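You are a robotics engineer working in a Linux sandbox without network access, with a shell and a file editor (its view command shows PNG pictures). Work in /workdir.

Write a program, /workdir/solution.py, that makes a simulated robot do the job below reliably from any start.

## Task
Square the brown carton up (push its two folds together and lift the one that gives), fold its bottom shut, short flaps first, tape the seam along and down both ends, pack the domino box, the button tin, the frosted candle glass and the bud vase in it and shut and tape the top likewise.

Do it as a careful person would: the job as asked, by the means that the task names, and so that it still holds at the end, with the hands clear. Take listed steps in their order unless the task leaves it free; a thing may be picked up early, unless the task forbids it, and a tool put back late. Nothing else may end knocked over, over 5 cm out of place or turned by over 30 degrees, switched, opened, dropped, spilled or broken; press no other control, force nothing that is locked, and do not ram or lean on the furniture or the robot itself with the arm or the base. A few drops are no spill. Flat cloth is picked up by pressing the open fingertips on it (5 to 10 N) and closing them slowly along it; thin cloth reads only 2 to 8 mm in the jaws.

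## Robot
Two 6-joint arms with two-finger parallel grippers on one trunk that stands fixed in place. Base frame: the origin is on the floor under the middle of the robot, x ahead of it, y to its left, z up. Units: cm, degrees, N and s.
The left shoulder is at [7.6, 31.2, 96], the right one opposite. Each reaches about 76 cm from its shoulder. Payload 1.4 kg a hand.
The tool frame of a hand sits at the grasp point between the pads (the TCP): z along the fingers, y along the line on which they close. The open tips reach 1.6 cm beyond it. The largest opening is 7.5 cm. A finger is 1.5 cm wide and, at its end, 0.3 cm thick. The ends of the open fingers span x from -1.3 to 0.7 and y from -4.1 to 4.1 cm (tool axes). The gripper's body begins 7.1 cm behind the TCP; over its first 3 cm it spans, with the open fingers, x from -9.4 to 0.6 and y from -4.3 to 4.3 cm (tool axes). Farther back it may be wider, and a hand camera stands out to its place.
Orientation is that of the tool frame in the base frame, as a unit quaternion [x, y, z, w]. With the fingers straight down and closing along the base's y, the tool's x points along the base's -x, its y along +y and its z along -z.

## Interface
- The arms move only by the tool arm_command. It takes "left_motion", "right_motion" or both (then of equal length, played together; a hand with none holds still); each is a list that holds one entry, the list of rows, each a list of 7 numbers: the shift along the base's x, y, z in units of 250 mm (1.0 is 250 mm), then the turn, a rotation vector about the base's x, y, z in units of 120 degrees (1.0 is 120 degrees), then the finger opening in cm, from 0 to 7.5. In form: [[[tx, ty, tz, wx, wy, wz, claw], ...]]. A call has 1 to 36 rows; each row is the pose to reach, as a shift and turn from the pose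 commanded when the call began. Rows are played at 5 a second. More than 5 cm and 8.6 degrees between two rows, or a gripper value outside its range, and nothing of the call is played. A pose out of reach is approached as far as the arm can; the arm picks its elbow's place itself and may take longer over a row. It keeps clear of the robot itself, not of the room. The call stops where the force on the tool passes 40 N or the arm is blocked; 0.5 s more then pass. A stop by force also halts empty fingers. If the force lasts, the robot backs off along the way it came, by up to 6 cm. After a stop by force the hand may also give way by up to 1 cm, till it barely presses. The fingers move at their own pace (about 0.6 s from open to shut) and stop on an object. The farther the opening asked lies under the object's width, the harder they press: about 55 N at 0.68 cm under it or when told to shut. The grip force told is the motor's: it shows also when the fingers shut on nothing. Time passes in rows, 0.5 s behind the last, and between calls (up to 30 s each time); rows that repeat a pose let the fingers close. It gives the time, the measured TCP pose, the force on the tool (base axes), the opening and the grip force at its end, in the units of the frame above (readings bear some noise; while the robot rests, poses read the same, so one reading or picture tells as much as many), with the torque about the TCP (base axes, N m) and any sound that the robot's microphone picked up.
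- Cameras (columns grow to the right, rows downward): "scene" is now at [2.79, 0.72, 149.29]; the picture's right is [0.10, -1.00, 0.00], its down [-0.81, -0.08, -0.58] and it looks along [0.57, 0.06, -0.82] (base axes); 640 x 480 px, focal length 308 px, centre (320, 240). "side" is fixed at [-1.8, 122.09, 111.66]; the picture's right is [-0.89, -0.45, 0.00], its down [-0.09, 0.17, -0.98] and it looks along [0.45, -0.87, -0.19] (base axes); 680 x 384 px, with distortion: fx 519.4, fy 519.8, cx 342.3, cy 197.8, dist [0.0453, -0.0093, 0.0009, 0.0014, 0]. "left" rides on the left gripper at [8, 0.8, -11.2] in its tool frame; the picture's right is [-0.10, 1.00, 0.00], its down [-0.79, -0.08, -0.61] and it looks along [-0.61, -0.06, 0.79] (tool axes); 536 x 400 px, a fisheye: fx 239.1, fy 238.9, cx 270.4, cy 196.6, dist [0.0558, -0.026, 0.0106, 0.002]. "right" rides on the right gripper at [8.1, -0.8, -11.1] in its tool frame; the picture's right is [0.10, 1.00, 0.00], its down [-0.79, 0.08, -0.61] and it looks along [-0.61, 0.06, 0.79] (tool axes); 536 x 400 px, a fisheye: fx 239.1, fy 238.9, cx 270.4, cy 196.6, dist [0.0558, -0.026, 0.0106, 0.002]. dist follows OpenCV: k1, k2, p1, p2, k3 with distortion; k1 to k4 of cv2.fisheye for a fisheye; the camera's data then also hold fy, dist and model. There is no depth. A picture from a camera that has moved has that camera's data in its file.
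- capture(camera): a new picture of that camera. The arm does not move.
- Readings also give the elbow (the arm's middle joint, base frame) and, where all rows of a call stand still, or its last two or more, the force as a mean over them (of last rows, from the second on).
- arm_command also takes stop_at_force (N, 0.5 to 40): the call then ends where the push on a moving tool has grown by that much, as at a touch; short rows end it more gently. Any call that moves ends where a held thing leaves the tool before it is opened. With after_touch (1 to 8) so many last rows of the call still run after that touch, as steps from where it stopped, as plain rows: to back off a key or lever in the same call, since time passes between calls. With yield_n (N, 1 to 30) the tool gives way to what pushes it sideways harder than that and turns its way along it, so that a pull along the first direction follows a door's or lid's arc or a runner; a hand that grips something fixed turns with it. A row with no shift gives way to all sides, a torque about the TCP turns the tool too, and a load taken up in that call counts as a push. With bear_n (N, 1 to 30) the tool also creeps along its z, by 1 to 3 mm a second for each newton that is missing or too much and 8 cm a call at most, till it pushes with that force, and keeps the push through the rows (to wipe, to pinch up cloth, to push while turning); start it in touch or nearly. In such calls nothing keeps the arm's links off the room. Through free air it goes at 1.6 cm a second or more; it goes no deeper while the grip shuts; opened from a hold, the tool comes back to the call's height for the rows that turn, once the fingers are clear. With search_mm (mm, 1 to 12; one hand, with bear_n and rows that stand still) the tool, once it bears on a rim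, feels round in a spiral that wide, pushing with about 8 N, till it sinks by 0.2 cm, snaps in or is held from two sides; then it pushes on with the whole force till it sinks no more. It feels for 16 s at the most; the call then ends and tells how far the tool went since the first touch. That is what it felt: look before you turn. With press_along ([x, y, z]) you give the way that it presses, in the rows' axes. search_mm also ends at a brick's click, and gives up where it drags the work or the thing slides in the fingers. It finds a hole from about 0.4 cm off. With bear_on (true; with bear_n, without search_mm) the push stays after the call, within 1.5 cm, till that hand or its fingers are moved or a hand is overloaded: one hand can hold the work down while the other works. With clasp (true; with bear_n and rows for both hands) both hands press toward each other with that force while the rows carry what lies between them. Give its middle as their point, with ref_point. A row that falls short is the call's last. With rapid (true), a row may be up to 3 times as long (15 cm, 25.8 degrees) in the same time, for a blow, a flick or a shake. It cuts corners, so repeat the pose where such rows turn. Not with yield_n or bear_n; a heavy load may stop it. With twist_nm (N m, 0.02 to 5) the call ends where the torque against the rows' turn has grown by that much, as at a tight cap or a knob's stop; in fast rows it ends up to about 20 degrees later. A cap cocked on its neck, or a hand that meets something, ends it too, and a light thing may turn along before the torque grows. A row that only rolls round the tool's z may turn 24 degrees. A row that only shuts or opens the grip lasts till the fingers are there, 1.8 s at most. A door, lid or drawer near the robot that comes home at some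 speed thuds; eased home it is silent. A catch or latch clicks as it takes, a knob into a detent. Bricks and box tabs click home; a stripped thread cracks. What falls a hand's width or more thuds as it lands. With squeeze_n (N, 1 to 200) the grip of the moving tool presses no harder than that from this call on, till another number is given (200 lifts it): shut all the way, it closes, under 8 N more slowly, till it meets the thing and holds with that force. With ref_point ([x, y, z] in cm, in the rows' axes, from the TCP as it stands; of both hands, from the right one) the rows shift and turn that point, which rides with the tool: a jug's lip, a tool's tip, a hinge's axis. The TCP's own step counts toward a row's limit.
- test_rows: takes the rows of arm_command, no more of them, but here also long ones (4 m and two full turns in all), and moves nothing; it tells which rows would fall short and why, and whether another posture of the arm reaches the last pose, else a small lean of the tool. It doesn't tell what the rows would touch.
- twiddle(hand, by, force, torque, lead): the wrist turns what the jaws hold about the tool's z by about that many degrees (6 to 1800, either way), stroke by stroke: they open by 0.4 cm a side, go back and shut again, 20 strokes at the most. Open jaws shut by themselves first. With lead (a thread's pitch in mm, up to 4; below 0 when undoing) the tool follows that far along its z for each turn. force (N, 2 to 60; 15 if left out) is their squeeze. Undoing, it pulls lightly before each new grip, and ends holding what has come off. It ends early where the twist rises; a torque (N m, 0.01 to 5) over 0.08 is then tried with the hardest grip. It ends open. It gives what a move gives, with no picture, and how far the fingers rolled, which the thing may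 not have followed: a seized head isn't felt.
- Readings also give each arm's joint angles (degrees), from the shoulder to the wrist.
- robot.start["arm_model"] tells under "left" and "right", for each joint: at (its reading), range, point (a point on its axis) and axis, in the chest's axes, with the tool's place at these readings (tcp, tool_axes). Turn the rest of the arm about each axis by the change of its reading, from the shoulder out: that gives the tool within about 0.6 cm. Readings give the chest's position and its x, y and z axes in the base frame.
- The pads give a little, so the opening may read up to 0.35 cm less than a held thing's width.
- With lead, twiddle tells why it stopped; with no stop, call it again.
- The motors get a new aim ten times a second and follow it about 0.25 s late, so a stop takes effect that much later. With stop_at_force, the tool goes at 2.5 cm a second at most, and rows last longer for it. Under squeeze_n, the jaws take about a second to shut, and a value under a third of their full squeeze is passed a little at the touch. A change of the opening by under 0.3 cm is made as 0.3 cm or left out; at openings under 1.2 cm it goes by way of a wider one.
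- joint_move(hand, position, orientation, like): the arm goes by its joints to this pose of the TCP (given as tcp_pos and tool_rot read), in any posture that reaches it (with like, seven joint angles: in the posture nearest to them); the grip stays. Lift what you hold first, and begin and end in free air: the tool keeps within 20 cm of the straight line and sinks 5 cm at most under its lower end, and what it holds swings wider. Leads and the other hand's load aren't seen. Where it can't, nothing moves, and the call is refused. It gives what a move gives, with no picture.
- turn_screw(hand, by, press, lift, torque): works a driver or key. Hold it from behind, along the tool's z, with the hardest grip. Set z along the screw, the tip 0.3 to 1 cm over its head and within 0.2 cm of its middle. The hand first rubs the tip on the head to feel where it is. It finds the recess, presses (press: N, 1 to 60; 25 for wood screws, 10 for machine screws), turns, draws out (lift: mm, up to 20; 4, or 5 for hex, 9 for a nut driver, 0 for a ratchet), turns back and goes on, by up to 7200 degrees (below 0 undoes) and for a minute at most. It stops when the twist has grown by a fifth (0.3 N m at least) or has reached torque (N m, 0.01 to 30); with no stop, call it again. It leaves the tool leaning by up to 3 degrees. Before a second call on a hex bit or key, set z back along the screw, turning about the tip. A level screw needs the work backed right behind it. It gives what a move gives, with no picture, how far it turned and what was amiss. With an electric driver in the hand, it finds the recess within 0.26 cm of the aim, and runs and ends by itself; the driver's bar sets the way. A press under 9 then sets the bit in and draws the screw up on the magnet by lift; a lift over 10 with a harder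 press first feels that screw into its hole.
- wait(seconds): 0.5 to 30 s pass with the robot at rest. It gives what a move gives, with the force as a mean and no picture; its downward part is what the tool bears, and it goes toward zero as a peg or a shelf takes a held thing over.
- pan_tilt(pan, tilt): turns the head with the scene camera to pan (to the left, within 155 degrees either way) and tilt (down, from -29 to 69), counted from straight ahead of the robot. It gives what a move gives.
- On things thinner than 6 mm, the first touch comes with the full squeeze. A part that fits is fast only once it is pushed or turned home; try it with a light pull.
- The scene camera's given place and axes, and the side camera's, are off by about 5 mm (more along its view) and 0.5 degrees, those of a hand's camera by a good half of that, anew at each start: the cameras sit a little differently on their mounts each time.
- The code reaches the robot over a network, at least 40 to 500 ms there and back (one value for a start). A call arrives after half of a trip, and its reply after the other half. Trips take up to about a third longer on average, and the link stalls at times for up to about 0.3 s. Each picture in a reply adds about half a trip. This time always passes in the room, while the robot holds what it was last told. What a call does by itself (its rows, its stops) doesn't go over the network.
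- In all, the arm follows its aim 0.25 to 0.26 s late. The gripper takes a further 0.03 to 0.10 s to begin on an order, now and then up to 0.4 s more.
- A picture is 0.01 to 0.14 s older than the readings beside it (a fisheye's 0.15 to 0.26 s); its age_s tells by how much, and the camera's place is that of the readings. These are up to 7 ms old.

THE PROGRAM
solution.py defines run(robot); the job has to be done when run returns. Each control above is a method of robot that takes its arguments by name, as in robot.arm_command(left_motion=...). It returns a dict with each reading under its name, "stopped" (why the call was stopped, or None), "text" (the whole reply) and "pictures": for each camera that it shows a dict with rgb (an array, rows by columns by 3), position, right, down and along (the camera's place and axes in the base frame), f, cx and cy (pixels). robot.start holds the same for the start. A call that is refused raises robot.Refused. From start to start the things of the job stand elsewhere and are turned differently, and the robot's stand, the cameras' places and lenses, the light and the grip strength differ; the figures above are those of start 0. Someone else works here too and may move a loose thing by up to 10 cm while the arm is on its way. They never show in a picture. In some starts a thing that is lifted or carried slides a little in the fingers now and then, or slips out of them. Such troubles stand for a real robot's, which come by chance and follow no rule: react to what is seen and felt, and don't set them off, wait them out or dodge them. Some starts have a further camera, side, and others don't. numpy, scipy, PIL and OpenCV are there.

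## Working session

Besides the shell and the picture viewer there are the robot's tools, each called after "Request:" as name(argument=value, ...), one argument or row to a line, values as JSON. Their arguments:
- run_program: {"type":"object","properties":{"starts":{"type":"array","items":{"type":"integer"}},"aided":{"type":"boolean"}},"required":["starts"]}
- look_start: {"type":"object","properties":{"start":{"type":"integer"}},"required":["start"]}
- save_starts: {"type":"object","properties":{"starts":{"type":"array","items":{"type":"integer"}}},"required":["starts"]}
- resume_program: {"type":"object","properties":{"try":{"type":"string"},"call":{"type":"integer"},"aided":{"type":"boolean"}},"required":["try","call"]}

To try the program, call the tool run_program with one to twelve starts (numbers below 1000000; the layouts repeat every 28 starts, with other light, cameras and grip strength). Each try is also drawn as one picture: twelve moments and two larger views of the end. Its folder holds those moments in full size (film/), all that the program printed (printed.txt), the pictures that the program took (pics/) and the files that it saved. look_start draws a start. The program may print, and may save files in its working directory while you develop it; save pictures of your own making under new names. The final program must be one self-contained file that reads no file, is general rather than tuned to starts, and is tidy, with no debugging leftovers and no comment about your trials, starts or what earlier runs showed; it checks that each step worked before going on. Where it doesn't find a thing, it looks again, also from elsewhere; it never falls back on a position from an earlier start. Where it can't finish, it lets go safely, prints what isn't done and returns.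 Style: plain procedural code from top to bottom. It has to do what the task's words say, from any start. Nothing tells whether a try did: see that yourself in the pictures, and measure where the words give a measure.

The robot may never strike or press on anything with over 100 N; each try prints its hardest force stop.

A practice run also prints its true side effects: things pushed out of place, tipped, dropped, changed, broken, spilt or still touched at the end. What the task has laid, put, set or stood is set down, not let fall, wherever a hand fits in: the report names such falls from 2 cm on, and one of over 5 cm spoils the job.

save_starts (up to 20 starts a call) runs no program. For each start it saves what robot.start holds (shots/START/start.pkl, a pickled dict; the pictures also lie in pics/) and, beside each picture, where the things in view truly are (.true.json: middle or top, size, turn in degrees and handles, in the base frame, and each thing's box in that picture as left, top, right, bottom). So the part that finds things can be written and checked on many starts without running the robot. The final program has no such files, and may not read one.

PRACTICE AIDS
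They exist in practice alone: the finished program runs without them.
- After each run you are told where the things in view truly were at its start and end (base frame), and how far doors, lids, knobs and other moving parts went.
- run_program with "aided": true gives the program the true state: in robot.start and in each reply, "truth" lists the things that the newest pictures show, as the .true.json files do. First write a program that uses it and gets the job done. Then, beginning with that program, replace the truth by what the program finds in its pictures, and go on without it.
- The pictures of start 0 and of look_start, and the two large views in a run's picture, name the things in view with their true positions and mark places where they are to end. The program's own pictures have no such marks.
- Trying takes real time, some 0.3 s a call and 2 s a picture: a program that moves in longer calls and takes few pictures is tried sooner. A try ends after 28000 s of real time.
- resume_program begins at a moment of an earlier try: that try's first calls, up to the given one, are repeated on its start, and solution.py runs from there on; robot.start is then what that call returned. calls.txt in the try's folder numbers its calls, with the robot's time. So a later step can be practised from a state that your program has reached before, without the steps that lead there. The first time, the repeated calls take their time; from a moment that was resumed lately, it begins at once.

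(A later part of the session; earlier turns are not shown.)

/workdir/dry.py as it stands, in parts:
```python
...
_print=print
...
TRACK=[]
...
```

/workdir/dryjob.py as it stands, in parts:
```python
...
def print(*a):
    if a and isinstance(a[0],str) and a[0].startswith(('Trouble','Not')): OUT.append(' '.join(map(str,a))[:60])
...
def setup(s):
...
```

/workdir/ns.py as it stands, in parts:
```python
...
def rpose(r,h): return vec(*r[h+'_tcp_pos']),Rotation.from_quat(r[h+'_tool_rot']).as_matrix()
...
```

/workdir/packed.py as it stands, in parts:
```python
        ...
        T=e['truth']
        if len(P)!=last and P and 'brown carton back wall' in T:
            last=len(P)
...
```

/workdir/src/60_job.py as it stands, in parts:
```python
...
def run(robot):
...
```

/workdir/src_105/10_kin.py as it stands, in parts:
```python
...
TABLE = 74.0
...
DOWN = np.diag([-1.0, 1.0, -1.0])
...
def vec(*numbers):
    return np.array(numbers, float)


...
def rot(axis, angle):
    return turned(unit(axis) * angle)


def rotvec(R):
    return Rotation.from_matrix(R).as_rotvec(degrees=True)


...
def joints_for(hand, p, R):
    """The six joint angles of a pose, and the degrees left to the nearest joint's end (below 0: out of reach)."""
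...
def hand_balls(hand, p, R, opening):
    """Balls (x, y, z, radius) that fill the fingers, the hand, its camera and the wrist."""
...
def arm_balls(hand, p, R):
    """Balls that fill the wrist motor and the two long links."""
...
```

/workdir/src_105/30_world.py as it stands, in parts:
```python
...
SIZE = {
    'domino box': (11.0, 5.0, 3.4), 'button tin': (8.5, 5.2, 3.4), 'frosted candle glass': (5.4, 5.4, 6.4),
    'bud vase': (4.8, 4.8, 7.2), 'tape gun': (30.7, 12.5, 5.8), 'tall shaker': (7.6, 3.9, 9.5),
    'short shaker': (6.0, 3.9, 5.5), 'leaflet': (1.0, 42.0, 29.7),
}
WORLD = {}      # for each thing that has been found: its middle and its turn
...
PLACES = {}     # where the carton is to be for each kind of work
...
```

```bash
cd /workdir && cat dryjob.py; cat ns.py; sed -n '/MARK 15 pack domino box 327/,/MARK 15 pack domino box 342/p' runs/107_start31/log.txt | grep '^#' | cut -c1-200
```

```text
exec(open('/workdir/dry.py').read())
import time
OUT=[]; EDG={}
def dev_begin(r): pass
def call(*a,**k): pass
def look(): pass
def look_for(*a): EDGES.update(EDG)
def calibrate(): pass
def seen_aside(*a): return 0*Z
def grip(hand,w,f=30):
    AIM[hand]=(*AIM[hand][:2],w); return max(w,0.3)
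def opening(hand): return AIM[hand][2] or (HANDLING[CUR[0]][0] if CUR[0] else 0.3)
def tape_missing(*a): return 0
def withdraw(): OUT.append('WITHDRAW')
def print(*a):
    if a and isinstance(a[0],str) and a[0].startswith(('Trouble','Not')): OUT.append(' '.join(map(str,a))[:60])
import pickle; LEAF=pickle.load(open('/workdir/leaf.pkl','rb'))
def see_carton():
    CARTON.update(GUESSES[-1] if GUESSES else {}); GUESSES.clear(); st=CARTON['stance']
    z=TABLE+(0.4 if abs(CARTON['shear'])>80 else 7.6 if st is LYING else 11.35 if st is ON_END else 5.2 if CARTON['shut'] else 12.6)
    CARTON['mid']=vec(*CARTON['mid'][:2],z)
    WORLD['carton']=(CARTON['mid'],CARTON['turn']); SIZE['carton']=(25.2,37.4,1.0) if abs(CARTON['shear'])>80 else (15.7,22.7,17.8)
    return CARTON['mid'],rot(Z,CARTON['turn'])
def picture(c): return None
def fit_carton(pic,start): return 1,1,start
def roller_astray(*a): return 0*Z
def tips(h): return AIM[h][0]
CUR=[None]
def wrapf(n):
    f=globals()[n]
    def g(*a,**k):
        OUT.append(n[:2]+':'+CUR[0][:4] if n=='set_down' else 'draw:'+a[0][:4] if n=='draw_nearer' else 'drag')
        return f(*a,**k)
    globals()[n]=g
for n in ('set_down','draw_nearer','drag'): wrapf(n)
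_take=take
def take(hand,name,p,R):
    CUR[0]=name; return _take(hand,name,p,R)
_move=move
def move(*a,**k):
    n=len(TRACK); r=_move(*a,**k)
    fs=inspect.stack(0)
    for i in range(n,len(TRACK)):
        t=list(TRACK[i]); t[0]=[f.function for f in fs[1:6]]; t[5]=[fs[1].lineno]; t.append(CUR[0]); TRACK[i]=t
    return r
def audit():
    o={}
    def put(k,v,t):
        k=(k,[f for f in t[0] if f not in('go','squeeze','grip','rise','pinch')][0])
        if v<o.get(k,(99,))[0]: o[k]=(v,t[5][0])
    for t in TRACK[::1]:
        tag,A,dev,W,held,line,cur=t
        B={h:allballs(h,A[h]) for h in SIDE}
        gunwork=any(f in tag for f in('move_gun','seal')) or held
        if held and 'tape' in tag: B['right']=np.vstack([B['right'],gun_balls(*A['right'][:2])])
        b=np.vstack(list(B.values())); low=b[b[:,2]-b[:,3]<96]
        if dev>17 and 'put_in' not in tag or dev>20: put('dev',-dev,t)
        if min(room(h,*A[h][:2]) for h in SIDE)<1: put('room',min(room(h,*A[h][:2]) for h in SIDE),t)
        if len(low):
          for n,(m,yw) in W.items():
            if n==cur and any(f in tag for f in('take','set_down','put_in','rise','lower','let_go')) or 'draw_nearer' in tag and n in('button tin','domino box'): continue
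            if n=='carton' and (not any(f in tag for f in('pack','seal')) or 'put_in' in tag or 'tape' in tag): continue
            if n=='tape gun':
                if not gunwork: put(n,bgap(low,gun_lying((m,yw))),t)
            elif n=='leaflet': put(n,gap_to_block(low,*block_of(n)),t)
            else: put(n,gap_to_block(low,vec(*m[:2],TABLE+SIZE[n][2]/2),rot(Z,yw),vec(*SIZE[n])/2),t)
        if np.linalg.norm(A['left'][0]-A['right'][0])<45: put('arms',bgap(B['left'],B['right'])+1.2,t)
        put('wall',(b[:,1]-b[:,3]).min()-EDGES['right']+3.3,t)
        put('trunk',min(gap_to_trunk(hand_balls(h,*A[h])) for h in SIDE)+1.9,t)
    return ['%s/%s@%d %.1f'%(k[0][:9],k[1],l,v) for k,(v,l) in o.items() if v<1.5]
def setup(s):
    T=truth(s); c,yaw=flat_of(s)
    sh=T.get('tall shaker',{}).get('centre') or list(vec(*T['short shaker']['centre'])+(4,-14,0))
    d,e=round((sh[0]-31.5)/5)*5,round((sh[1]-26)/5)*5
    table(d,e); EDG.update(EDGES); reset(); OUT.clear()
    WORLD['leaflet']=LEAF[s]; PACKED.clear(); PLACES.clear(); TRIED.clear()
    for n in THINGS: WORLD[n]=(vec(*T[n]['centre']),0 if is_round(n) else T[n]['yaw'])
    A=rot(Z,yaw+90)
    CARTON.clear(); CARTON.update(mid=c-7.5*A[:,1],turn=yaw+90,shear=-FLAT,stance=LYING,shut=False,flaps=[0,0,0,0]); see_carton()
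    return d,e
if __name__=='__main__':
  for s in map(int,sys.argv[1:]):
    de=setup(s); t=time.time()
    try: run(None); r='ok'
    except Trouble as x: r=str(x)
    _print(s,de,r,'%.0fs'%(time.time()-t),*[o for o in OUT if o!='se:tape'],'|',', '.join(audit()),flush=True)
"""offline namespace with the current src"""
import glob,json,pickle
exec(''.join(open(f).read() for f in sorted(glob.glob('/workdir/src/*.py'))))
from tl import rdir,load,pics,bgr,gam,pin,rec,truth,flat_of,mont
np.set_printoptions(suppress=True,linewidth=200,precision=2)
def rpose(r,h): return vec(*r[h+'_tcp_pos']),Rotation.from_quat(r[h+'_tool_rot']).as_matrix()
def gun_balls(p,R):
    pts=[(4.2+2.3*cos(a),0.9+2.3*sin(a),0,2.9) for a in range(0,360,45)]+[(u,-1.72,-0.7,1.8) for u in (-13.5,-11,-8,-5,-2)]
    pts+=[(14.1,-5.1,w,1.3) for w in (-1.7,0,1.7)]+[(12.9,-2.6,w,0.8) for w in (-1.7,1.7)]+[(10,-3,w,1.5) for w in (-1.7,1.5)]
    b=np.array(pts); b[:,:3]=p+(b[:,:3]-HANDLE)@(R@WORKING[1].T).T
    return b
def balls(h,P): return np.vstack([hand_balls(h,*P[:2],P[2]),arm_balls(h,*P[:2])])
def bgap(a,b): return float((np.linalg.norm(a[:,None,:3]-b[None,:,:3],axis=2)-a[:,None,3]-b[None,:,3]).min())
#328 capture scene
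#329 capture scene
#330 t=579 | L [47.3 41.7 80.2] e[-0.2 -0.1 -0.2] r[-0.  1.  0.] F[0. 0. 0.] g7.49  
#331 capture left
#332 t=580 | L [47.7 42.4 76.6] e[0.1 0.1 0. ] r[ 0. -0.  0.] F[-0. -0.  0.] g7.49  
#333 t=583 | L [47.8 42.5 76.6] e[0.2 0.2 0. ] r[ 0. -0. -0.] F[-0. -0.  0.] g4.75  
#334 t=584 | L [47.9 42.6 79.7] e[0.3 0.2 0.1] r[ 0. -0. -0.] F[-0. -0.  0.] g4.75  
#335 t=586 | L [ 48.   42.6 101.6] e[0.3 0.2 0.6] r[ 1. -2. -0.] F[-0. -0. -1.] g4.68  
#336 t=591 | L [ 44.5 -11.4  96.5] e[ 0.1 -0.7  0.4] r[-1. -1. -0.] F[ 0.  0. -0.] g4.68  
#337 t=594 | L [46.2 -8.6 82.2] e[ 0.  -0.2  0.5] r[-0.  0.  0.] F[ 1. -0. -1.] g4.68  
#338 t=596 | L [46.3 -8.7 78.4] e[ 0.1 -0.4  1.3] r[-1. -0. -0.] F[ 2. -1. -4.] g4.68  
#339 t=596 | L [46.1 -8.5 78.5] e[-0.1 -0.2  0.4] r[-0.  0. -0.] F[ 1. -0. -1.] g4.67  
#340 t=598 | L [46.  -8.5 78.5] e[-0.1 -0.1  0.5] r[-0.  1. -0.] F[ 1. -0. -2.] g5.58  
#341 t=601 | L [ 44.3 -10.8  98.1] e[-0.1 -0.1  2. ] r[-1. -1.  0.] F[ 2. -2. -4.] g5.56  
#342 t=605 | L [ 29.7  42.  106.1] e[-0.3  0.   0.1] r[-0.  1.  0.] F[ 1.  0. -1.] g7.47  
```

```bash
cd /workdir && cat dry.py; cat > cross.py <<'EOF'
exec(open('/workdir/dryjob.py').read().split("if __name__")[0])
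# clearance of the carried thing to the standing flaps on its way in
def clear():
    o={}
    for i,t in enumerate(TRACK):
        tag,A,dev,W,held,line,cur=t
        if 'put_in' not in tag or not cur: continue
        h=HOLD[cur][0]
        if A[h][2]>0: continue
        p,R=A[h][:2]; pts=p+HOLD[cur][1]@R.T
        mid=vec(*PLACES['packing'],TABLE)
        d=pts-mid
        rim=np.maximum(np.abs(d[:,0])-7.7,np.abs(d[:,1])-11.2)
        gap=np.hypot(rim,np.maximum(d[:,2]-18,0))
        above=d[:,2]>13
        if above.any() and line[0]==LINE0[0] or not LINE0[0]:
            LINE0[0]=LINE0[0] or line[0]
            g=gap[above].min()
            if g<o.get(cur,(99,))[0]: o[cur]=(round(g,1),h,round(dev),p.round(1).tolist())
    return o
HOLD={}; LINE0=[0]
_take2=take
def take(hand,name,p,R):
    m,yw=WORLD[name]; L,Wd,H=SIZE[name]
    pts=np.array([(a*L/2,b*Wd/2,0) for a in np.linspace(-1,1,12) for b in (-1,0,1)])@rot(Z,yw).T+vec(*m[:2],TABLE)
    HOLD[name]=(hand,(pts-p)@R)
    return _take2(hand,name,p,R)
for s in map(int,sys.argv[1:]):
    de=setup(s); run(None); _print(s,de,clear(),flush=True)
EOF
./py cross.py 3 2 7 2>&1 | cut -c1-400
```

```text
"""kinematic dry run: perfect robot, records gaps"""
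import glob,sys,inspect
from tl import truth,flat_of
exec(''.join(open(f).read() for f in sorted(glob.glob('/workdir/src/*.py'))))
np.set_printoptions(suppress=True,linewidth=200,precision=1)
_print=print
def nop(*a,**k): pass
angles=body=tell=mark=roll_log=snap=settle=print=nop
def true_aside(*a): return 0
TRACK=[]
def loaded(hand,p,R,push,at=None): return p,R
def pose(hand): return AIM[hand][:2]
def opening(hand): return max(AIM[hand][2],0.3)
def move(left=None,right=None,speed=20.,turn=38.,**how):
    tag=[f.function for f in inspect.stack(0)[1:5]]
    line=[f.lineno for f in inspect.stack(0)[1:3]]
    ways={h:w if isinstance(w,list) else [w] for h,w in (('left',left),('right',right)) if w}
    for k in range(max(map(len,ways.values()))):
        start=dict(AIM); goal={h:w[min(k,len(w)-1)] for h,w in ways.items()}
        n=int(max(rows_apart(start[h],goal[h],2.5,8) for h in ways)+.999) or 1
        for f in np.arange(1,n+1)/n:
            dev=0
            for h in ways:
                p,R=between(start[h],goal[h],f); Q=reachable(h,p,R); AIM[h]=(p,Q,goal[h][2])
                dev=max(dev,np.linalg.norm(rotvec(Q@R.T)))
            TRACK.append((tag,dict(AIM),dev,dict(WORLD),LOAD['right'][0]>5,line))
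    return 'rip'
def gun_balls(p,R):
    pts=[(4.2+2.3*cos(a),0.9+2.3*sin(a),0,2.9) for a in range(0,360,45)]+[(u,-1.72,-0.7,1.8) for u in (-13.5,-11,-8,-5,-2)]
    pts+=[(14.1,-5.1,w,1.3) for w in (-1.7,0,1.7)]+[(12.9,-2.6,w,0.8) for w in (-1.7,1.7)]+[(10,-3,w,1.5) for w in (-1.7,1.5)]
    b=np.array(pts); b[:,:3]=p+(b[:,:3]-HANDLE)@(R@WORKING[1].T).T
    return b
def gun_lying(place):
    return gun_balls(*gun_grasp(place,*WORKING))
def allballs(h,P): return np.vstack([hand_balls(h,*P[:2],P[2]),arm_balls(h,*P[:2])])
def bgap(a,b): return float((np.linalg.norm(a[:,None,:3]-b[None,:,:3],axis=2)-a[:,None,3]-b[None,:,3]).min())
def reset():
    TRACK.clear()
    for h in SIDE: AIM[h]=(vec(31,34*SIDE[h],105),leaning(X,20),7.5); LOAD[h]=EMPTY
def table(d,e):
    WORLD.clear()
    WORLD.update({'tall shaker':(vec(31.5+d,26+e),-81),'short shaker':(vec(27.5+d,40+e),-101),'tape gun':(vec(39.9+d,-40.8+e),6)})
    EDGES.update(near=18+d,right=-62+e,left=58+e,foot=63+d)
def rate(gun=False,lim=5,where=False):
    o={}
    def put(k,v,line):
        if k not in o or v<o[k][0]: o[k]=(v,line)
    for tag,A,dev,W,held,line in TRACK:
        B={h:allballs(h,A[h]) for h in SIDE}
        if held and gun: B['right']=np.vstack([B['right'],gun_balls(*A['right'][:2])])
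        b=np.vstack(list(B.values()))
        put('-dev',-dev,line); put('room',min(room(h,*A[h][:2]) for h in SIDE)+1.9,line)
        put('shaker',min(gap_to_block(b,*block_of(n)) for n in WORLD if 'shaker' in n),line)
        k=(b[:,2]<101)&(abs(b[:,1])<30)
        if k.any(): put('leaf',(((EDGES['foot']-b[k,0])*cos(30)+(b[k,2]-74)*sin(30))-b[k,3]).min(),line)
        if not gun: put('gun',bgap(b,gun_lying(W['tape gun'])),line)
        put('arms',bgap(B['left'],B['right']),line)
        put('trunk',min(gap_to_trunk(hand_balls(h,*A[h])) for h in SIDE),line)
    return ' '.join('%s %.1f%s'%(k,v,'@%d'%l[0] if where else '') for k,(v,l) in o.items() if v<(lim if k!='-dev' else -1))
3 (0, 0) {'domino box': (np.float64(3.4), 'left', 1, [50.0, -1.0, 98.6]), 'button tin': (np.float64(2.0), 'left', 14, [40.2, -8.3, 96.8]), 'bud vase': (np.float64(2.3), 'right', 0, [44.2, 2.7, 100.3]), 'frosted candle glass': (np.float64(2.1), 'right', 0, [41.8, 2.7, 98.1])}
2 (15, 0) {'domino box': (np.float64(3.5), 'left', 2, [49.5, -1.8, 98.6]), 'button tin': (np.float64(2.0), 'left', 14, [40.2, -8.3, 96.8]), 'bud vase': (np.float64(2.8), 'right', 0, [51.5, -3.1, 102.0]), 'frosted candle glass': (np.float64(2.2), 'right', 0, [41.8, 2.7, 98.1])}
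7 (15, -10) {'domino box': (np.float64(3.5), 'left', 2, [48.6, -2.9, 98.7]), 'button tin': (np.float64(3.9), 'right', 8, [41.6, 1.2, 96.1]), 'bud vase': (np.float64(2.4), 'right', 0, [44.2, 1.2, 100.3]), 'frosted candle glass': (np.float64(2.2), 'right', 0, [41.8, 1.2, 98.1])}
```

```bash
cd /workdir && cat > t1.py <<'EOF'
from ev import *
for run,(a,b) in (('107_start31',(327,338)),('102_start30',(370,380))):
  seen=set()
  for e in rec(run):
    if a<=e['n']<=b and e['n'] not in seen:
        seen.add(e['n']); T=e['truth']; F=e['fresh']
        print(e['n'],*[(k.replace('brown carton','c'),T[k]['centre'],T[k].get('yaw'),T[k].get('tilt'),k in F) for k in ('brown carton','brown carton back wall','domino box')], rpose(e['r'],'left')[0], rotvec(rpose(e['r'],'left')[1]@DOWN.T).round(0))
EOF
./py t1.py | cut -c1-260
```

```text
327 ('c', [35.0, -4.2, 79.2], 89.0, 90, True) ('c back wall', [50.4, -4.1, 79.3], None, None, False) ('domino box', [43.4, 42.7, 75.7], 173.0, 0, True) [ 29.98  42.22 106.04] [  0. -20.   0.]
328 ('c', [35.0, -4.2, 79.2], 89.0, 90, True) ('c back wall', [50.4, -4.1, 79.3], None, None, False) ('domino box', [43.4, 42.7, 75.7], 173.0, 0, True) [ 29.98  42.22 106.04] [  0. -20.   0.]
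329 ('c', [35.0, -4.2, 79.2], 89.0, 90, True) ('c back wall', [50.4, -4.1, 79.3], None, None, False) ('domino box', [43.4, 42.7, 75.7], 173.0, 0, True) [ 29.98  42.22 106.04] [  0. -20.   0.]
330 ('c', [35.0, -4.2, 79.2], 89.0, 90, True) ('c back wall', [50.4, -4.1, 79.3], None, None, False) ('domino box', [43.4, 42.7, 75.7], 173.0, 0, True) [47.33 41.73 80.21] [ -2. -23.  -6.]
331 ('c', [35.0, -4.2, 79.2], 89.0, 90, True) ('c back wall', [50.4, -4.1, 79.3], None, None, False) ('domino box', [43.4, 42.7, 75.7], 173.0, 0, True) [47.33 41.73 80.21] [ -2. -23.  -6.]
332 ('c', [35.0, -4.2, 79.2], 89.0, 90, True) ('c back wall', [50.4, -4.1, 79.3], None, None, False) ('domino box', [43.4, 42.7, 75.7], 173.0, 0, True) [47.71 42.43 76.6 ] [ -1. -24.  -6.]
333 ('c', [35.0, -4.2, 79.2], 89.0, 90, True) ('c back wall', [50.4, -4.1, 79.3], None, None, False) ('domino box', [43.4, 42.7, 75.7], 173.0, 0, True) [47.82 42.51 76.62] [ -1. -24.  -6.]
334 ('c', [35.0, -4.2, 79.2], 89.0, 90, True) ('c back wall', [50.4, -4.1, 79.3], None, None, False) ('domino box', [43.4, 42.8, 78.6], 173.0, 0, True) [47.93 42.59 79.68] [ -1. -24.  -6.]
335 ('c', [35.0, -4.2, 79.2], 89.0, 90, True) ('c back wall', [50.4, -4.1, 79.3], None, None, False) ('domino box', [43.5, 43.0, 100.3], 172.0, 4, True) [ 47.95  42.56 101.56] [ -0. -26.  -6.]
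336 ('c', [35.0, -4.2, 79.2], 89.0, 90, True) ('c back wall', [50.4, -4.1, 79.3], None, None, True) ('domino box', [45.2, -6.3, 94.2], 88.0, 13, True) [ 44.52 -11.4   96.51] [-12. -32. -90.]
337 ('c', [35.2, -6.2, 79.3], 95.0, 90, True) ('c back wall', [50.5, -4.4, 79.2], None, None, True) ('domino box', [46.9, -3.5, 80.6], 88.0, 12, True) [46.23 -8.56 82.25] [-10. -29. -90.]
338 ('c', [35.3, -6.1, 79.3], 95.0, 90, True) ('c back wall', [50.6, -4.5, 79.2], None, None, True) ('domino box', [47.0, -3.5, 76.9], 88.0, 12, True) [46.3  -8.68 78.36] [-10. -29. -90.]
370 ('c', [34.9, -3.9, 79.2], 90.0, 90, True) ('c back wall', [50.2, -3.9, 79.2], None, None, False) ('domino box', [57.1, 43.1, 75.7], 169.0, 0, True) [ 29.55  41.78 105.94] [ -0. -19.   0.]
371 ('c', [34.9, -3.9, 79.2], 90.0, 90, True) ('c back wall', [50.2, -3.9, 79.2], None, None, False) ('domino box', [57.1, 43.1, 75.7], 169.0, 0, True) [ 29.55  41.78 105.94] [ -0. -19.   0.]
372 ('c', [34.9, -3.9, 79.2], 90.0, 90, True) ('c back wall', [50.2, -3.9, 79.2], None, None, False) ('domino box', [57.1, 43.1, 75.7], 169.0, 0, True) [61.88 42.44 80.66] [ -2. -24. -10.]
373 ('c', [34.9, -3.9, 79.2], 90.0, 90, True) ('c back wall', [50.2, -3.9, 79.2], None, None, False) ('domino box', [57.1, 43.1, 75.7], 169.0, 0, True) [61.88 42.44 80.66] [ -2. -24. -10.]
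374 ('c', [34.9, -3.9, 79.2], 90.0, 90, True) ('c back wall', [50.2, -3.9, 79.2], None, None, False) ('domino box', [57.1, 43.1, 75.7], 169.0, 0, True) [61.93 42.22 76.64] [ -2. -24. -10.]
375 ('c', [34.9, -3.9, 79.2], 90.0, 90, True) ('c back wall', [50.2, -3.9, 79.2], None, None, False) ('domino box', [57.1, 43.1, 75.7], 169.0, 0, True) [61.83 42.15 76.09] [ -2. -24. -10.]
376 ('c', [34.9, -3.9, 79.2], 90.0, 90, True) ('c back wall', [50.2, -3.9, 79.2], None, None, False) ('domino box', [57.2, 43.1, 78.6], 169.0, 1, True) [62.01 42.22 79.18] [ -2. -24. -10.]
377 ('c', [34.9, -3.9, 79.2], 90.0, 90, True) ('c back wall', [50.2, -3.9, 79.2], None, None, False) ('domino box', [48.6, 41.0, 100.6], 169.0, 1, True) [ 53.29  40.18 101.13] [ -2. -25. -10.]
378 ('c', [34.9, -3.9, 79.2], 90.0, 90, True) ('c back wall', [50.2, -3.9, 79.2], None, None, True) ('domino box', [44.3, -6.0, 95.5], 89.0, 12, True) [ 44.14 -10.46  96.19] [-12. -30. -90.]
379 ('c', [34.7, -5.1, 79.2], 92.0, 90, True) ('c back wall', [50.1, -4.4, 79.2], None, None, True) ('domino box', [46.3, -3.2, 81.4], 90.0, 12, True) [46.23 -7.8  81.87] [-10. -28. -90.]
380 ('c', [34.9, -5.1, 79.2], 92.0, 90, True) ('c back wall', [50.3, -4.5, 79.2], None, None, True) ('domino box', [46.6, -3.4, 77.0], 89.0, 13, True) [46.45 -8.   77.4 ] [-10. -29. -91.]
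```

```bash
cd /workdir && cat roll.py; grep -n 'MARK' runs/107_start31/log.txt | grep -E ' (13|21) |aim|half' | head -20; ls runs | tail -12
```

```text
"""roll.py RUN n0 n1: read and true roller place in the box frame"""
import sys; from ev import *
def true_roller(T,Rread):
    t=T['red tape gun']; c=vec(*t['centre']); h=vec(*t['handles'][0])-c
    B=Rread@WORKING[1].T
    def res(v):
        Q=turned(v)@B
        return np.r_[(Q@vec(-9.43,-1.72,0)-h)/0.1,(Q[2,2]-cos(t['tilt']))*57.3/0.5,wrap(bearing(Q[:,2])-90-t['yaw'],90)/50,v/30]
    v=optimize.least_squares(res,np.zeros(3)).x; Q=turned(v)@B
    return c+Q@ROLLER,Q,v
if __name__=='__main__':
  run,a,b=sys.argv[1],int(sys.argv[2]),int(sys.argv[3])
  L={}
  for l in open(rdir(run)+'/log.txt'):
    m=re.match(r'#(\d+) ',l)
    if m: n=int(m.group(1))
    if l.startswith('ROLL'): L[n]=l
  seen=set()
  for e in rec(run):
    n=e['n']
    if a<=n<=b and n in L and n not in seen:
        seen.add(n); T=e['truth']; restore(e)
        f,k=vec(*T['brown carton']['centre']),vec(*T['brown carton back wall']['centre']); m=(f+k)/2
        A=rot(Z,CARTON['turn']+wrap(bearing(k-f)-CARTON['turn'],180))
        r,Q,v=true_roller(T,rpose(e['r'],'right')[1])
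        l=L[n]; print(n,re.sub(r'\s+',' ',l[5:l.index('trim')]),'TRUE',(A.T@(r-m)).round(1),'w',(A.T@Q[:,2]*57.3).round(0)[1:],'tilt %.0f'%np.degrees(np.arcsin(-Q[2,0])),l[l.rindex('] ')+2:].strip(),'' if 'red tape gun' in e['fresh'] else 'STALE')
34:MARK 2 move_gun gun aside 21 t=34
442:MARK 13 seal  222 t=384
464:MARK 13 seal  237 t=405
491:MARK aim 252 t=437
533:MARK half 272 t=462
578:MARK 13 seal  300 t=524
1104:MARK 21 seal  546 t=975
1117:MARK 21 seal  552 t=991
1145:MARK aim 567 t=1024
1189:MARK half 588 t=1050
1234:MARK 21 seal  616 t=1112
1264:MARK aim 632 t=1143
1310:MARK half 654 t=1171
1355:MARK 21 seal  682 t=1232
1385:MARK aim 698 t=1264
1429:MARK half 719 t=1291
1472:MARK 21 seal  746 t=1350
1496:MARK 21 seal  762 t=1371
1511:MARK 21 seal  769 t=1387
1541:MARK aim 785 t=1420
101_start5
102_start30
102_start5
103_start30
104_start30
105_start31
105_start40
105_start44
105_start5
106_start30
107_start31
107_start5
```

```bash
cd /workdir && ./py roll.py 107_start31 255 272 | cut -c1-170; echo; ./py roll.py 107_start31 570 588 | cut -c1-170; echo; ./py roll.py 107_start5 225 268 | cut -c1-170 | head -24
```

```text
255 [-14.5 -1.2 84. 0. 0. ] -> [ -0. -15.3 -1. ]  TRUE [  1.3 -15.   -2.1] w [-0. -3.] tilt 83 [' [-0.   0.   0.2]'] 
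256 [-12.6 -1.2 84. 7. 0. ] -> [ -0.4 -11.2 -1. ]  TRUE [  0.4 -12.4  -1.9] w [-4. -3.] tilt 84 [' [-0.   0.   0.2]'] 
257 [-12.6 -0.2 84. 7. 0. ] -> [ -0.4 -11.2 -0. ]  TRUE [  0.4 -12.4  -0.9] w [-4. -3.] tilt 85 [' [-0.   0.   0.2]'] 
258 [-12.6 0.8 84. 7. 0. ] -> [ -0.4 -11.2 1.8]  TRUE [  0.5 -12.7   1. ] w [-3. -3.] tilt 83 ['rip [-0.   0.   0.2]'] 
259 [-12.6 1.8 84. 7. 0. ] -> [ -0.4 -11.2 1.8]  TRUE [  0.6 -12.5   1. ] w [-1. -3.] tilt 84 [' [-0.   0.   0.2]'] 
260 [-12.6 2.8 84. 7. 0. ] -> [ -0.2 -11.2 2.8]  TRUE [  0.8 -12.6   2. ] w [-1. -3.] tilt 84 ['rip [-0.   0.   0.2]'] 
261 [-12.6 2.8 83. 1.5 0. ] -> [ 0.1 -12.2 2.8]  TRUE [  1.2 -12.6   1.7] w [-2. -3.] tilt 84 [' [-0.   0.   0.2]'] 
262 [-12.6 3.6 83. 1.5 0. ] -> [ 0.2 -12.2 4.4]  TRUE [  1.1 -12.6   3.6] w [-5. -3.] tilt 83 [' [0.  0.1 0.3]'] 
263 [-12.6 4.4 83. 1.5 0. ] -> [ 0.1 -12.2 5.1]  TRUE [  1.1 -12.6   4.2] w [-5. -3.] tilt 83 [' [0.  0.1 0.3]'] 
264 [-12.6 5.2 83. 1.5 0. ] -> [ 0.1 -12.2 5.9]  TRUE [  1.1 -12.5   5. ] w [-3. -3.] tilt 83 [' [0.  0.1 0.3]'] 
265 [-9.6 6.9 80. 0. 0.5] -> [ 0.5 -10.5 7.7]  TRUE [  1.4 -10.7   6.6] w [-3. -3.] tilt 78 [' [0.  0.1 0.3]'] 
266 [-9.6 6.9 80. 0. 0.5] -> [ 0.3 -10.4 7.7]  TRUE [  1.6 -10.6   6.6] w [-1. -4.] tilt 78 [' [0.  0.1 0.3]'] 
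267 [-9.6 6.9 80. 0. 0.5] -> [ 0.2 -10. 7.7]  TRUE [  1.4 -10.2   6.6] w [-1. -4.] tilt 78 [' [0.  0.1 0.3]'] 
268 [-9.6 6.9 80. 0. 0.5] -> [ 0.1 -9.8 7.7]  TRUE [ 1.2 -9.9  6.6] w [-2. -4.] tilt 78 [' [0.  0.1 0.3]'] 
269 [-9.4 6.7 77. 0. 4. ] -> [-0.1 -9.1 7.5]  TRUE [ 1.1 -9.2  6.5] w [-2. -4.] tilt 76 ['rip [0.  0.1 0.3]'] 
270 [-9.2 6.7 75. 0. 8. ] -> [-0.4 -8.4 7.3]  TRUE [ 0.7 -8.9  6.6] w [-4. -3.] tilt 74 ['rip [0.  0.1 0.3]'] 
271 [-6. 6.7 73. 0. 9. ] -> [-0.2 -6.3 7.3]  TRUE [ 0.7 -6.7  6.5] w [-3. -3.] tilt 71 ['rip [0.  0.1 0.3]'] 
272 [-3. 6.7 72. 0. 9. ] -> [-0.1 -3.2 7.3]  TRUE [ 0.7 -3.8  6.5] w [-2. -3.] tilt 70 ['rip [0.  0.1 0.3]'] 

570 [-14.5 -1.2 84. 0. 0. ] -> [ 0.2 -15.5 0.2]  TRUE [  0.2 -16.   -0.1] w [-2. -0.] tilt 82 [' [-0.1 -0.2  1. ]'] 
571 [-12.6 -1.2 84. 7. 0. ] -> [ -0.6 -10.9 -1.9]  TRUE [ -0.5 -12.6  -2.4] w [3. 0.] tilt 86 ['rip [-0.1 -0.2  1. ]'] 
572 [-12.6 -0.2 84. 7. 0. ] -> [ -0.7 -10.9 -1.5]  TRUE [ -0.9 -12.6  -2.1] w [-1.  1.] tilt 86 [' [-0.1 -0.2  1. ]'] 
573 [-12.6 0.8 84. 7. 0. ] -> [ -0.4 -10.9 -0.7]  TRUE [ -0.5 -12.6  -1.3] w [2. 1.] tilt 86 [' [-0.1 -0.2  1. ]'] 
574 [-12.6 1.8 84. 7. 0. ] -> [ -0.2 -10.9 0.3]  TRUE [ -0.2 -12.5  -0.2] w [2. 1.] tilt 86 ['rip [-0.1 -0.2  1. ]'] 
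575 [-12.6 2.8 84. 7. 0. ] -> [ -0.1 -10.9 1.3]  TRUE [ -0.1 -12.5   0.8] w [2. 1.] tilt 86 ['snap, rip [-0.1 -0.2  1. ]'] 
576 [-12.6 3.8 84. 7. 0. ] -> [ -0.1 -10.9 2.3]  TRUE [ -0.1 -12.6   1.7] w [2. 1.] tilt 86 ['rip [-0.1 -0.2  1. ]'] 
577 [-12.6 3.8 83. 1.5 0. ] -> [ 0.3 -11.7 3.2]  TRUE [  0.5 -12.5   2.6] w [-0. -0.] tilt 85 [' [-0.1 -0.2  1. ]'] 
578 [-12.6 4.6 83. 1.5 0. ] -> [ 0.4 -12.2 3.6]  TRUE [  0.6 -12.5   3. ] w [2. 0.] tilt 85 [' [0.  0.4 1. ]'] 
579 [-12.6 5.4 83. 1.5 0. ] -> [ 0.4 -12.2 4.5]  TRUE [  0.5 -12.5   3.9] w [-0. -0.] tilt 85 [' [0.  0.4 1. ]'] 
580 [-12.6 6.2 83. 1.5 0. ] -> [ 0.3 -12.2 5.4]  TRUE [  0.5 -12.5   4.7] w [-0. -0.] tilt 85 [' [0.  0.4 1. ]'] 
581 [-12.6 7. 83. 1.5 0. ] -> [ 0.1 -12. 6.2]  TRUE [  0.5 -12.2   5.6] w [3. 0.] tilt 86 [' [0.  0.4 1. ]'] 
582 [-9.6 6.9 80. 0. 0.5] -> [ 0.3 -11. 7.2]  TRUE [  0.1 -11.2   6.5] w [-2. -0.] tilt 80 [' [0.  0.4 1. ]'] 
583 [-9.6 6.9 80. 0. 0.5] -> [ 0.2 -10.8 7.3]  TRUE [ -0.  -11.2   6.7] w [-1. -0.] tilt 78 [' [0.  0.4 1. ]'] 
584 [-9.6 6.9 80. 0. 0.5] -> [ 0.3 -9.7 7.5]  TRUE [ 0.4 -9.9  6.8] w [ 2. -1.] tilt 79 [' [0.  0.4 1. ]'] 
585 [-9.4 6.7 77. 0. 4. ] -> [-0.2 -8.6 7. ]  TRUE [-0.1 -9.   6.5] w [ 0. -0.] tilt 77 ['snap, rip [0.  0.4 1. ]'] 
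586 [-9.2 6.7 75. 0. 8. ] -> [-0.1 -8.5 6.7]  TRUE [-0.1 -8.9  6.5] w [-0. -0.] tilt 76 [' [0.  0.4 1. ]'] 
587 [-6. 6.7 73. 0. 9. ] -> [-0.2 -6.5 6.8]  TRUE [-0.2 -7.2  6.5] w [ 1. -0.] tilt 72 ['rip [0.  0.4 1. ]'] 
588 [-3. 6.7 72. 0. 9. ] -> [-0. -3.1 6.9]  TRUE [ 0.  -3.7  6.5] w [ 1. -0.] tilt 71 ['rip [0.  0.4 1. ]'] 

247 [-10.5 8.5 80. 0. 0. ] -> [ 0.2 -10.9 9.2]  TRUE [  1.9 -12.2   9.2] w [-6. -4.] tilt 72 [' [0. 0. 0.]'] 
248 [-10.5 8. 80. 0. 0. ] -> [ 0.1 -11. 8.7]  TRUE [  1.8 -12.3   8.7] w [-5. -4.] tilt 72 [' [0. 0. 0.]'] 
250 [-15. 7. 82. 0. 0.] -> [ -0. -15.3 7.8]  TRUE [  0.5 -14.7   7.7] w [-2. -5.] tilt 78 [' [ 0.4  2.  -1. ]'] 
251 [-14.5 0. 84. 0. 0. ] -> [ 0.2 -14.3 0.7]  TRUE [  0.2 -13.7   0.4] w [-6. -4.] tilt 81 [' [ 0.4  2.  -1. ]'] 
252 [-14.5 -1.2 84. 0. 0. ] -> [ 0.2 -14.4 -0.2]  TRUE [  0.5 -13.7  -0.4] w [-3. -5.] tilt 81 [' [ 0.4  2.  -1. ]'] 
253 [-12.6 -1.2 84. 7. 0. ] -> [ -0.5 -11.8 -1.4]  TRUE [ -0.5 -12.6  -1.7] w [-5. -4.] tilt 81 [' [ 0.4  2.  -1. ]'] 
254 [-12.6 -0.2 84. 7. 0. ] -> [ -0.6 -11.8 -0.8]  TRUE [ -0.5 -12.7  -1.1] w [-3. -4.] tilt 81 [' [ 0.4  2.  -1. ]'] 
255 [-12.6 0.8 84. 7. 0. ] -> [ -0.6 -11.8 -0.1]  TRUE [ -0.3 -12.4  -0.3] w [-2. -4.] tilt 82 [' [ 0.4  2.  -1. ]'] 
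256 [-12.6 1.8 84. 7. 0. ] -> [ -0.3 -11.8 1.2]  TRUE [ -0.1 -12.4   0.9] w [-2. -4.] tilt 82 ['rip [ 0.4  2.  -1. ]'] 
257 [-12.6 2.8 84. 7. 0. ] -> [ -0.3 -11.8 2. ]  TRUE [ -0.  -12.6   1.8] w [-2. -4.] tilt 81 ['rip [ 0.4  2.  -1. ]'] 
258 [-12.6 3.8 84. 7. 0. ] -> [ -0.1 -11.8 3.1]  TRUE [  0.3 -12.7   3. ] w [-1. -4.] tilt 81 [' [ 0.4  2.  -1. ]'] 
259 [-12.6 3.8 83. 1.5 0. ] -> [ 0.3 -12.6 3.5]  TRUE [  0.4 -12.5   3.3] w [-3. -4.] tilt 81 [' [ 0.4  2.  -1. ]'] 
260 [-12.6 4.6 83. 1.5 0. ] -> [ 0.2 -12.4 3.7]  TRUE [  0.4 -12.6   3.4] w [-3. -4.] tilt 81 [' [ 0.4  1.7 -1. ]'] 
261 [-12.6 5.4 83. 1.5 0. ] -> [ 0.2 -12.4 4.4]  TRUE [  0.4 -12.5   4.1] w [-3. -4.] tilt 81 [' [ 0.4  1.7 -1. ]'] 
262 [-12.6 6.2 83. 1.5 0. ] -> [ 0.1 -12.2 5.5]  TRUE [  0.4 -12.3   5.3] w [-3. -4.] tilt 81 [' [ 0.4  1.7 -1. ]'] 
263 [-12.6 7. 83. 1.5 0. ] -> [ -0. -11.6 6.3]  TRUE [  0.3 -11.7   6.1] w [-2. -4.] tilt 81 [' [ 0.4  1.7 -1. ]'] 
264 [-9.6 6.9 80. 0. 0.5] -> [ 0.6 -9.6 6.8]  TRUE [ 0.9 -9.6  6.7] w [-5. -4.] tilt 77 [' [ 0.4  1.7 -1. ]'] 
265 [-9.4 6.7 77. 0. 4. ] -> [-0.2 -9.2 6.5]  TRUE [ 0.2 -9.   6.6] w [-3. -4.] tilt 75 [' [ 0.4  1.7 -1. ]'] 
266 [-9.2 6.7 75. 0. 8. ] -> [-0.3 -9. 6.2]  TRUE [ 0.2 -9.3  6.6] w [-2. -4.] tilt 72 ['rip [ 0.4  1.7 -1. ]'] 
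267 [-6. 6.7 73. 0. 9. ] -> [-0.1 -7. 6.1]  TRUE [ 0.5 -7.2  6.5] w [-2. -4.] tilt 69 ['rip [ 0.4  1.7 -1. ]'] 
268 [-3. 6.7 72. 0. 9. ] -> [ 0. -3.2 6. ]  TRUE [ 0.6 -3.5  6.5] w [-2. -4.] tilt 69 ['rip [ 0.4  1.7 -1. ]'] 
```

```bash
cd /workdir && sed -n '/MARK 14 turn_over/,$p' runs/107_start5/log.txt | cut -c1-420 | head -24
```

```text
MARK 14 turn_over  298 t=562
#299 capture scene
    see 6019/0.98 (1) [46.2 -1.  86.6] turn 70.8 shear -2.0 flaps [91.0, 90.0, 91.0, 90.0] ERR [-0.7 -0.1 -0. ] -0.7 max 0.8
     wall 88.6 bot 90 - 90 - [46.8 -0.9 86.6] 69.4
#300 t=567 | L [ 37.8  12.4 101.4] e[ 0.2 -0.   0. ] r[-0.  0.  0.] F[-0.  0. -0.] g5.98 | R [ 30.8  -6.5 101. ] e[-0.4 -0.3 -0.3] r[-1.  1.  1.] F[ 3.  2. -1.] g6.04  
#301 t=569 | L [36.4 11.8 91. ] e[-0.2  0.1 -0.3] r[ 0.  1. -0.] F[ 1. -1.  0.] g5.98 | R [30.8 -5.3 91.7] e[-0.  -0.3  0.4] r[-0.  2. -0.] F[ 9.  5. -4.] g6.04  ["right hand out of reach, approached as far as the arm can: row 5 (row 5: the arm would meet the robot's body; short by 0.6 cm and 1.0 degrees)"]
#302 joint_move 
#303 joint_move 
IN turn_over:1638 tip_over:1089 go:1086
Trouble: a pose was out of reach
#304 t=574 | L [ 35.8  14.  104.3] e[0.2 0.  0.3] r[-0. -1. -0.] F[-1.  0. -1.] g7.47 | R [ 28.9  -6.2 104.4] e[0.2 0.1 0.4] r[ 1. -0. -0.] F[-1. -0. -0.] g7.50  
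#305 t=578 | L [ 30.   41.9 106. ] e[-0.  -0.1 -0. ] r[-0.  0. -0.] F[0. 0. 0.] g7.47 | R [ 30.3 -42.4 106. ] e[ 0.3 -0.4  0. ] r[-1. -1. -1.] F[-0.  1.  0.] g7.50  
MARK 14 turn_over  305 t=578
#306 capture scene
    see 5249/0.86 6009/0.98 (2) [46.2 -1.  86.6] turn 70.8 shear -2.0 flaps [91.0, 90.0, 91.0, 90.0] ERR [-0.7 -0.1 -0. ] -0.7 max 0.8
     wall 88.6 bot 90 - 90 - [46.8 -0.9 86.6] 69.4
#307 t=582 | L [ 37.7  12.4 101.4] e[0.1 0.  0. ] r[ 0. -0.  0.] F[-0. -0. -0.] g5.98 | R [ 31.1  -6.2 101.2] e[-0.1 -0.1 -0.1] r[-1.  0.  0.] F[ 0.  1. -0.] g6.03  
#308 t=584 | L [35.8 12.  90.1] e[-0.9  0.3 -1.2] r[1. 4. 0.] F[ 3. -3.  1.] g5.98 | R [30.5 -5.4 90.9] e[-0.3 -0.5 -0.4] r[-1.  3.  0.] F[10.  5. -3.] g6.03  ["right hand out of reach, approached as far as the arm can: row 5 (row 5: the arm would meet the robot's body; short by 0.6 cm and 1.0 degrees)"]
#309 joint_move 
IN turn_over:1638 tip_over:1089 go:1086 move:1756 move:268 halt:240
Trouble: the robot refused: it found no way there; nothing moved
#310 t=589 | L [ 35.2  14.1 104.3] e[ 0.2 -0.   0.3] r[ 0. -1. -0.] F[-0.  0. -0.] g7.47 | R [ 29.2  -6.  105.1] e[0.4 0.2 1.1] r[ 2. -3. -1.] F[-3. -0. -1.] g7.50  
#311 t=592 | L [ 29.8  41.9 106. ] e[-0.2 -0.1  0. ] r[ 0.  1. -0.] F[ 1. -0. -0.] g7.47 | R [ 30.3 -42.1 106.7] e[ 0.3 -0.1  0.7] r[-0. -3. -1.] F[-0. -0. -4.] g7.50  
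MARK 14 turn_over  311 t=592
```

```bash
cd /workdir && cat > t1.py <<'EOF'
from ev import *
R={}
for e in rec('107_start5'): R.setdefault(e['n'],e)
for n in (300,301,308):
    p,Q=rpose(R[n]['r'],'right'); b=hand_balls('right',p,Q,6.0); a=arm_balls('right',p,Q)
    g=np.maximum(b[:,0]-16.5,b[:,2]-91.5)-b[:,3]
    print(n,p,'hand',g.min().round(1),b[g.argsort()[:3]].round(1).tolist())
    print('  min x',b[(b[:,0]-b[:,3]).argsort()[:3]].round(1).tolist())
    print('  arm',a[:6].round(1).tolist())
    print('  q',joints_for('right',p,Q)[0].round(0))
EOF
./py t1.py; grep -h -A12 "#31[2-5] " runs/107_start5/log.txt | grep -i 'stop\|body' | cut -c1-400 | head -5; grep -l "robot's body" runs/*/log.txt | tr '\n' ' '
```

```text
300 [ 30.76  -6.46 101.05] hand 7.8 [[16.9, -10.8, 101.2, 1.9], [27.8, -12.9, 102.8, 1.2], [18.5, -11.2, 103.0, 0.6]]
  min x [[16.9, -10.8, 101.2, 1.9], [18.5, -11.2, 103.0, 0.6], [21.5, -15.4, 113.7, 3.0]]
  arm [[22.1, -15.0, 113.2, 4.0], [23.7, -13.5, 116.5, 4.0], [25.3, -12.0, 119.9, 4.0], [17.6, -19.2, 117.3, 4.5], [14.5, -22.1, 117.7, 4.5], [11.5, -24.9, 118.1, 4.5]]
  q [ 43. -25. 135.  14.  98.  38.]
#314 t=599 | L [35.5 12.  90.3] e[-1.1  0.3 -1. ] r[1. 6. 0.] F[ 5. -7.  0.] g6.01 | R [30.6 -5.  91.2] e[-0.2 -0.1 -0.1] r[-1.  1.  1.] F[ 4.  2. -1.] g5.95 stopped in row 5 (right hand): the force on the tool passed its limit at 71 N (the reading 
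Trouble: stopped in row 5 (right hand): the force on the tool passed its limit at 71 N (the readings are from after the stop) (hand on the robot's body); the commanded pose is now the measured one
#319 t=612 | L [35.6 12.  90.4] e[-1.   0.3 -0.9] r[2. 5. 0.] F[ 5. -7. -0.] g6.01 | R [30.2 -5.7 90.6] e[-0.6 -0.7 -0.7] r[-2.  6.  0.] F[18.  9. -7.] g5.95  ["right hand out of reach, approached as far as the arm can: row 5 (row 5: the arm would meet the robot's body; short by 0.8 cm and 2.0 degrees)"]
runs/023_start3/log.txt runs/024_start2/log.txt runs/076_start30/log.txt runs/107_start5/log.txt Traceback (most recent call last):
  File "/workdir/t1.py", line 5, in <module>
    p,Q=rpose(R[n]['r'],'right'); b=hand_balls('right',p,Q,6.0); a=arm_balls('right',p,Q)
              ~^^^
KeyError: 301
```

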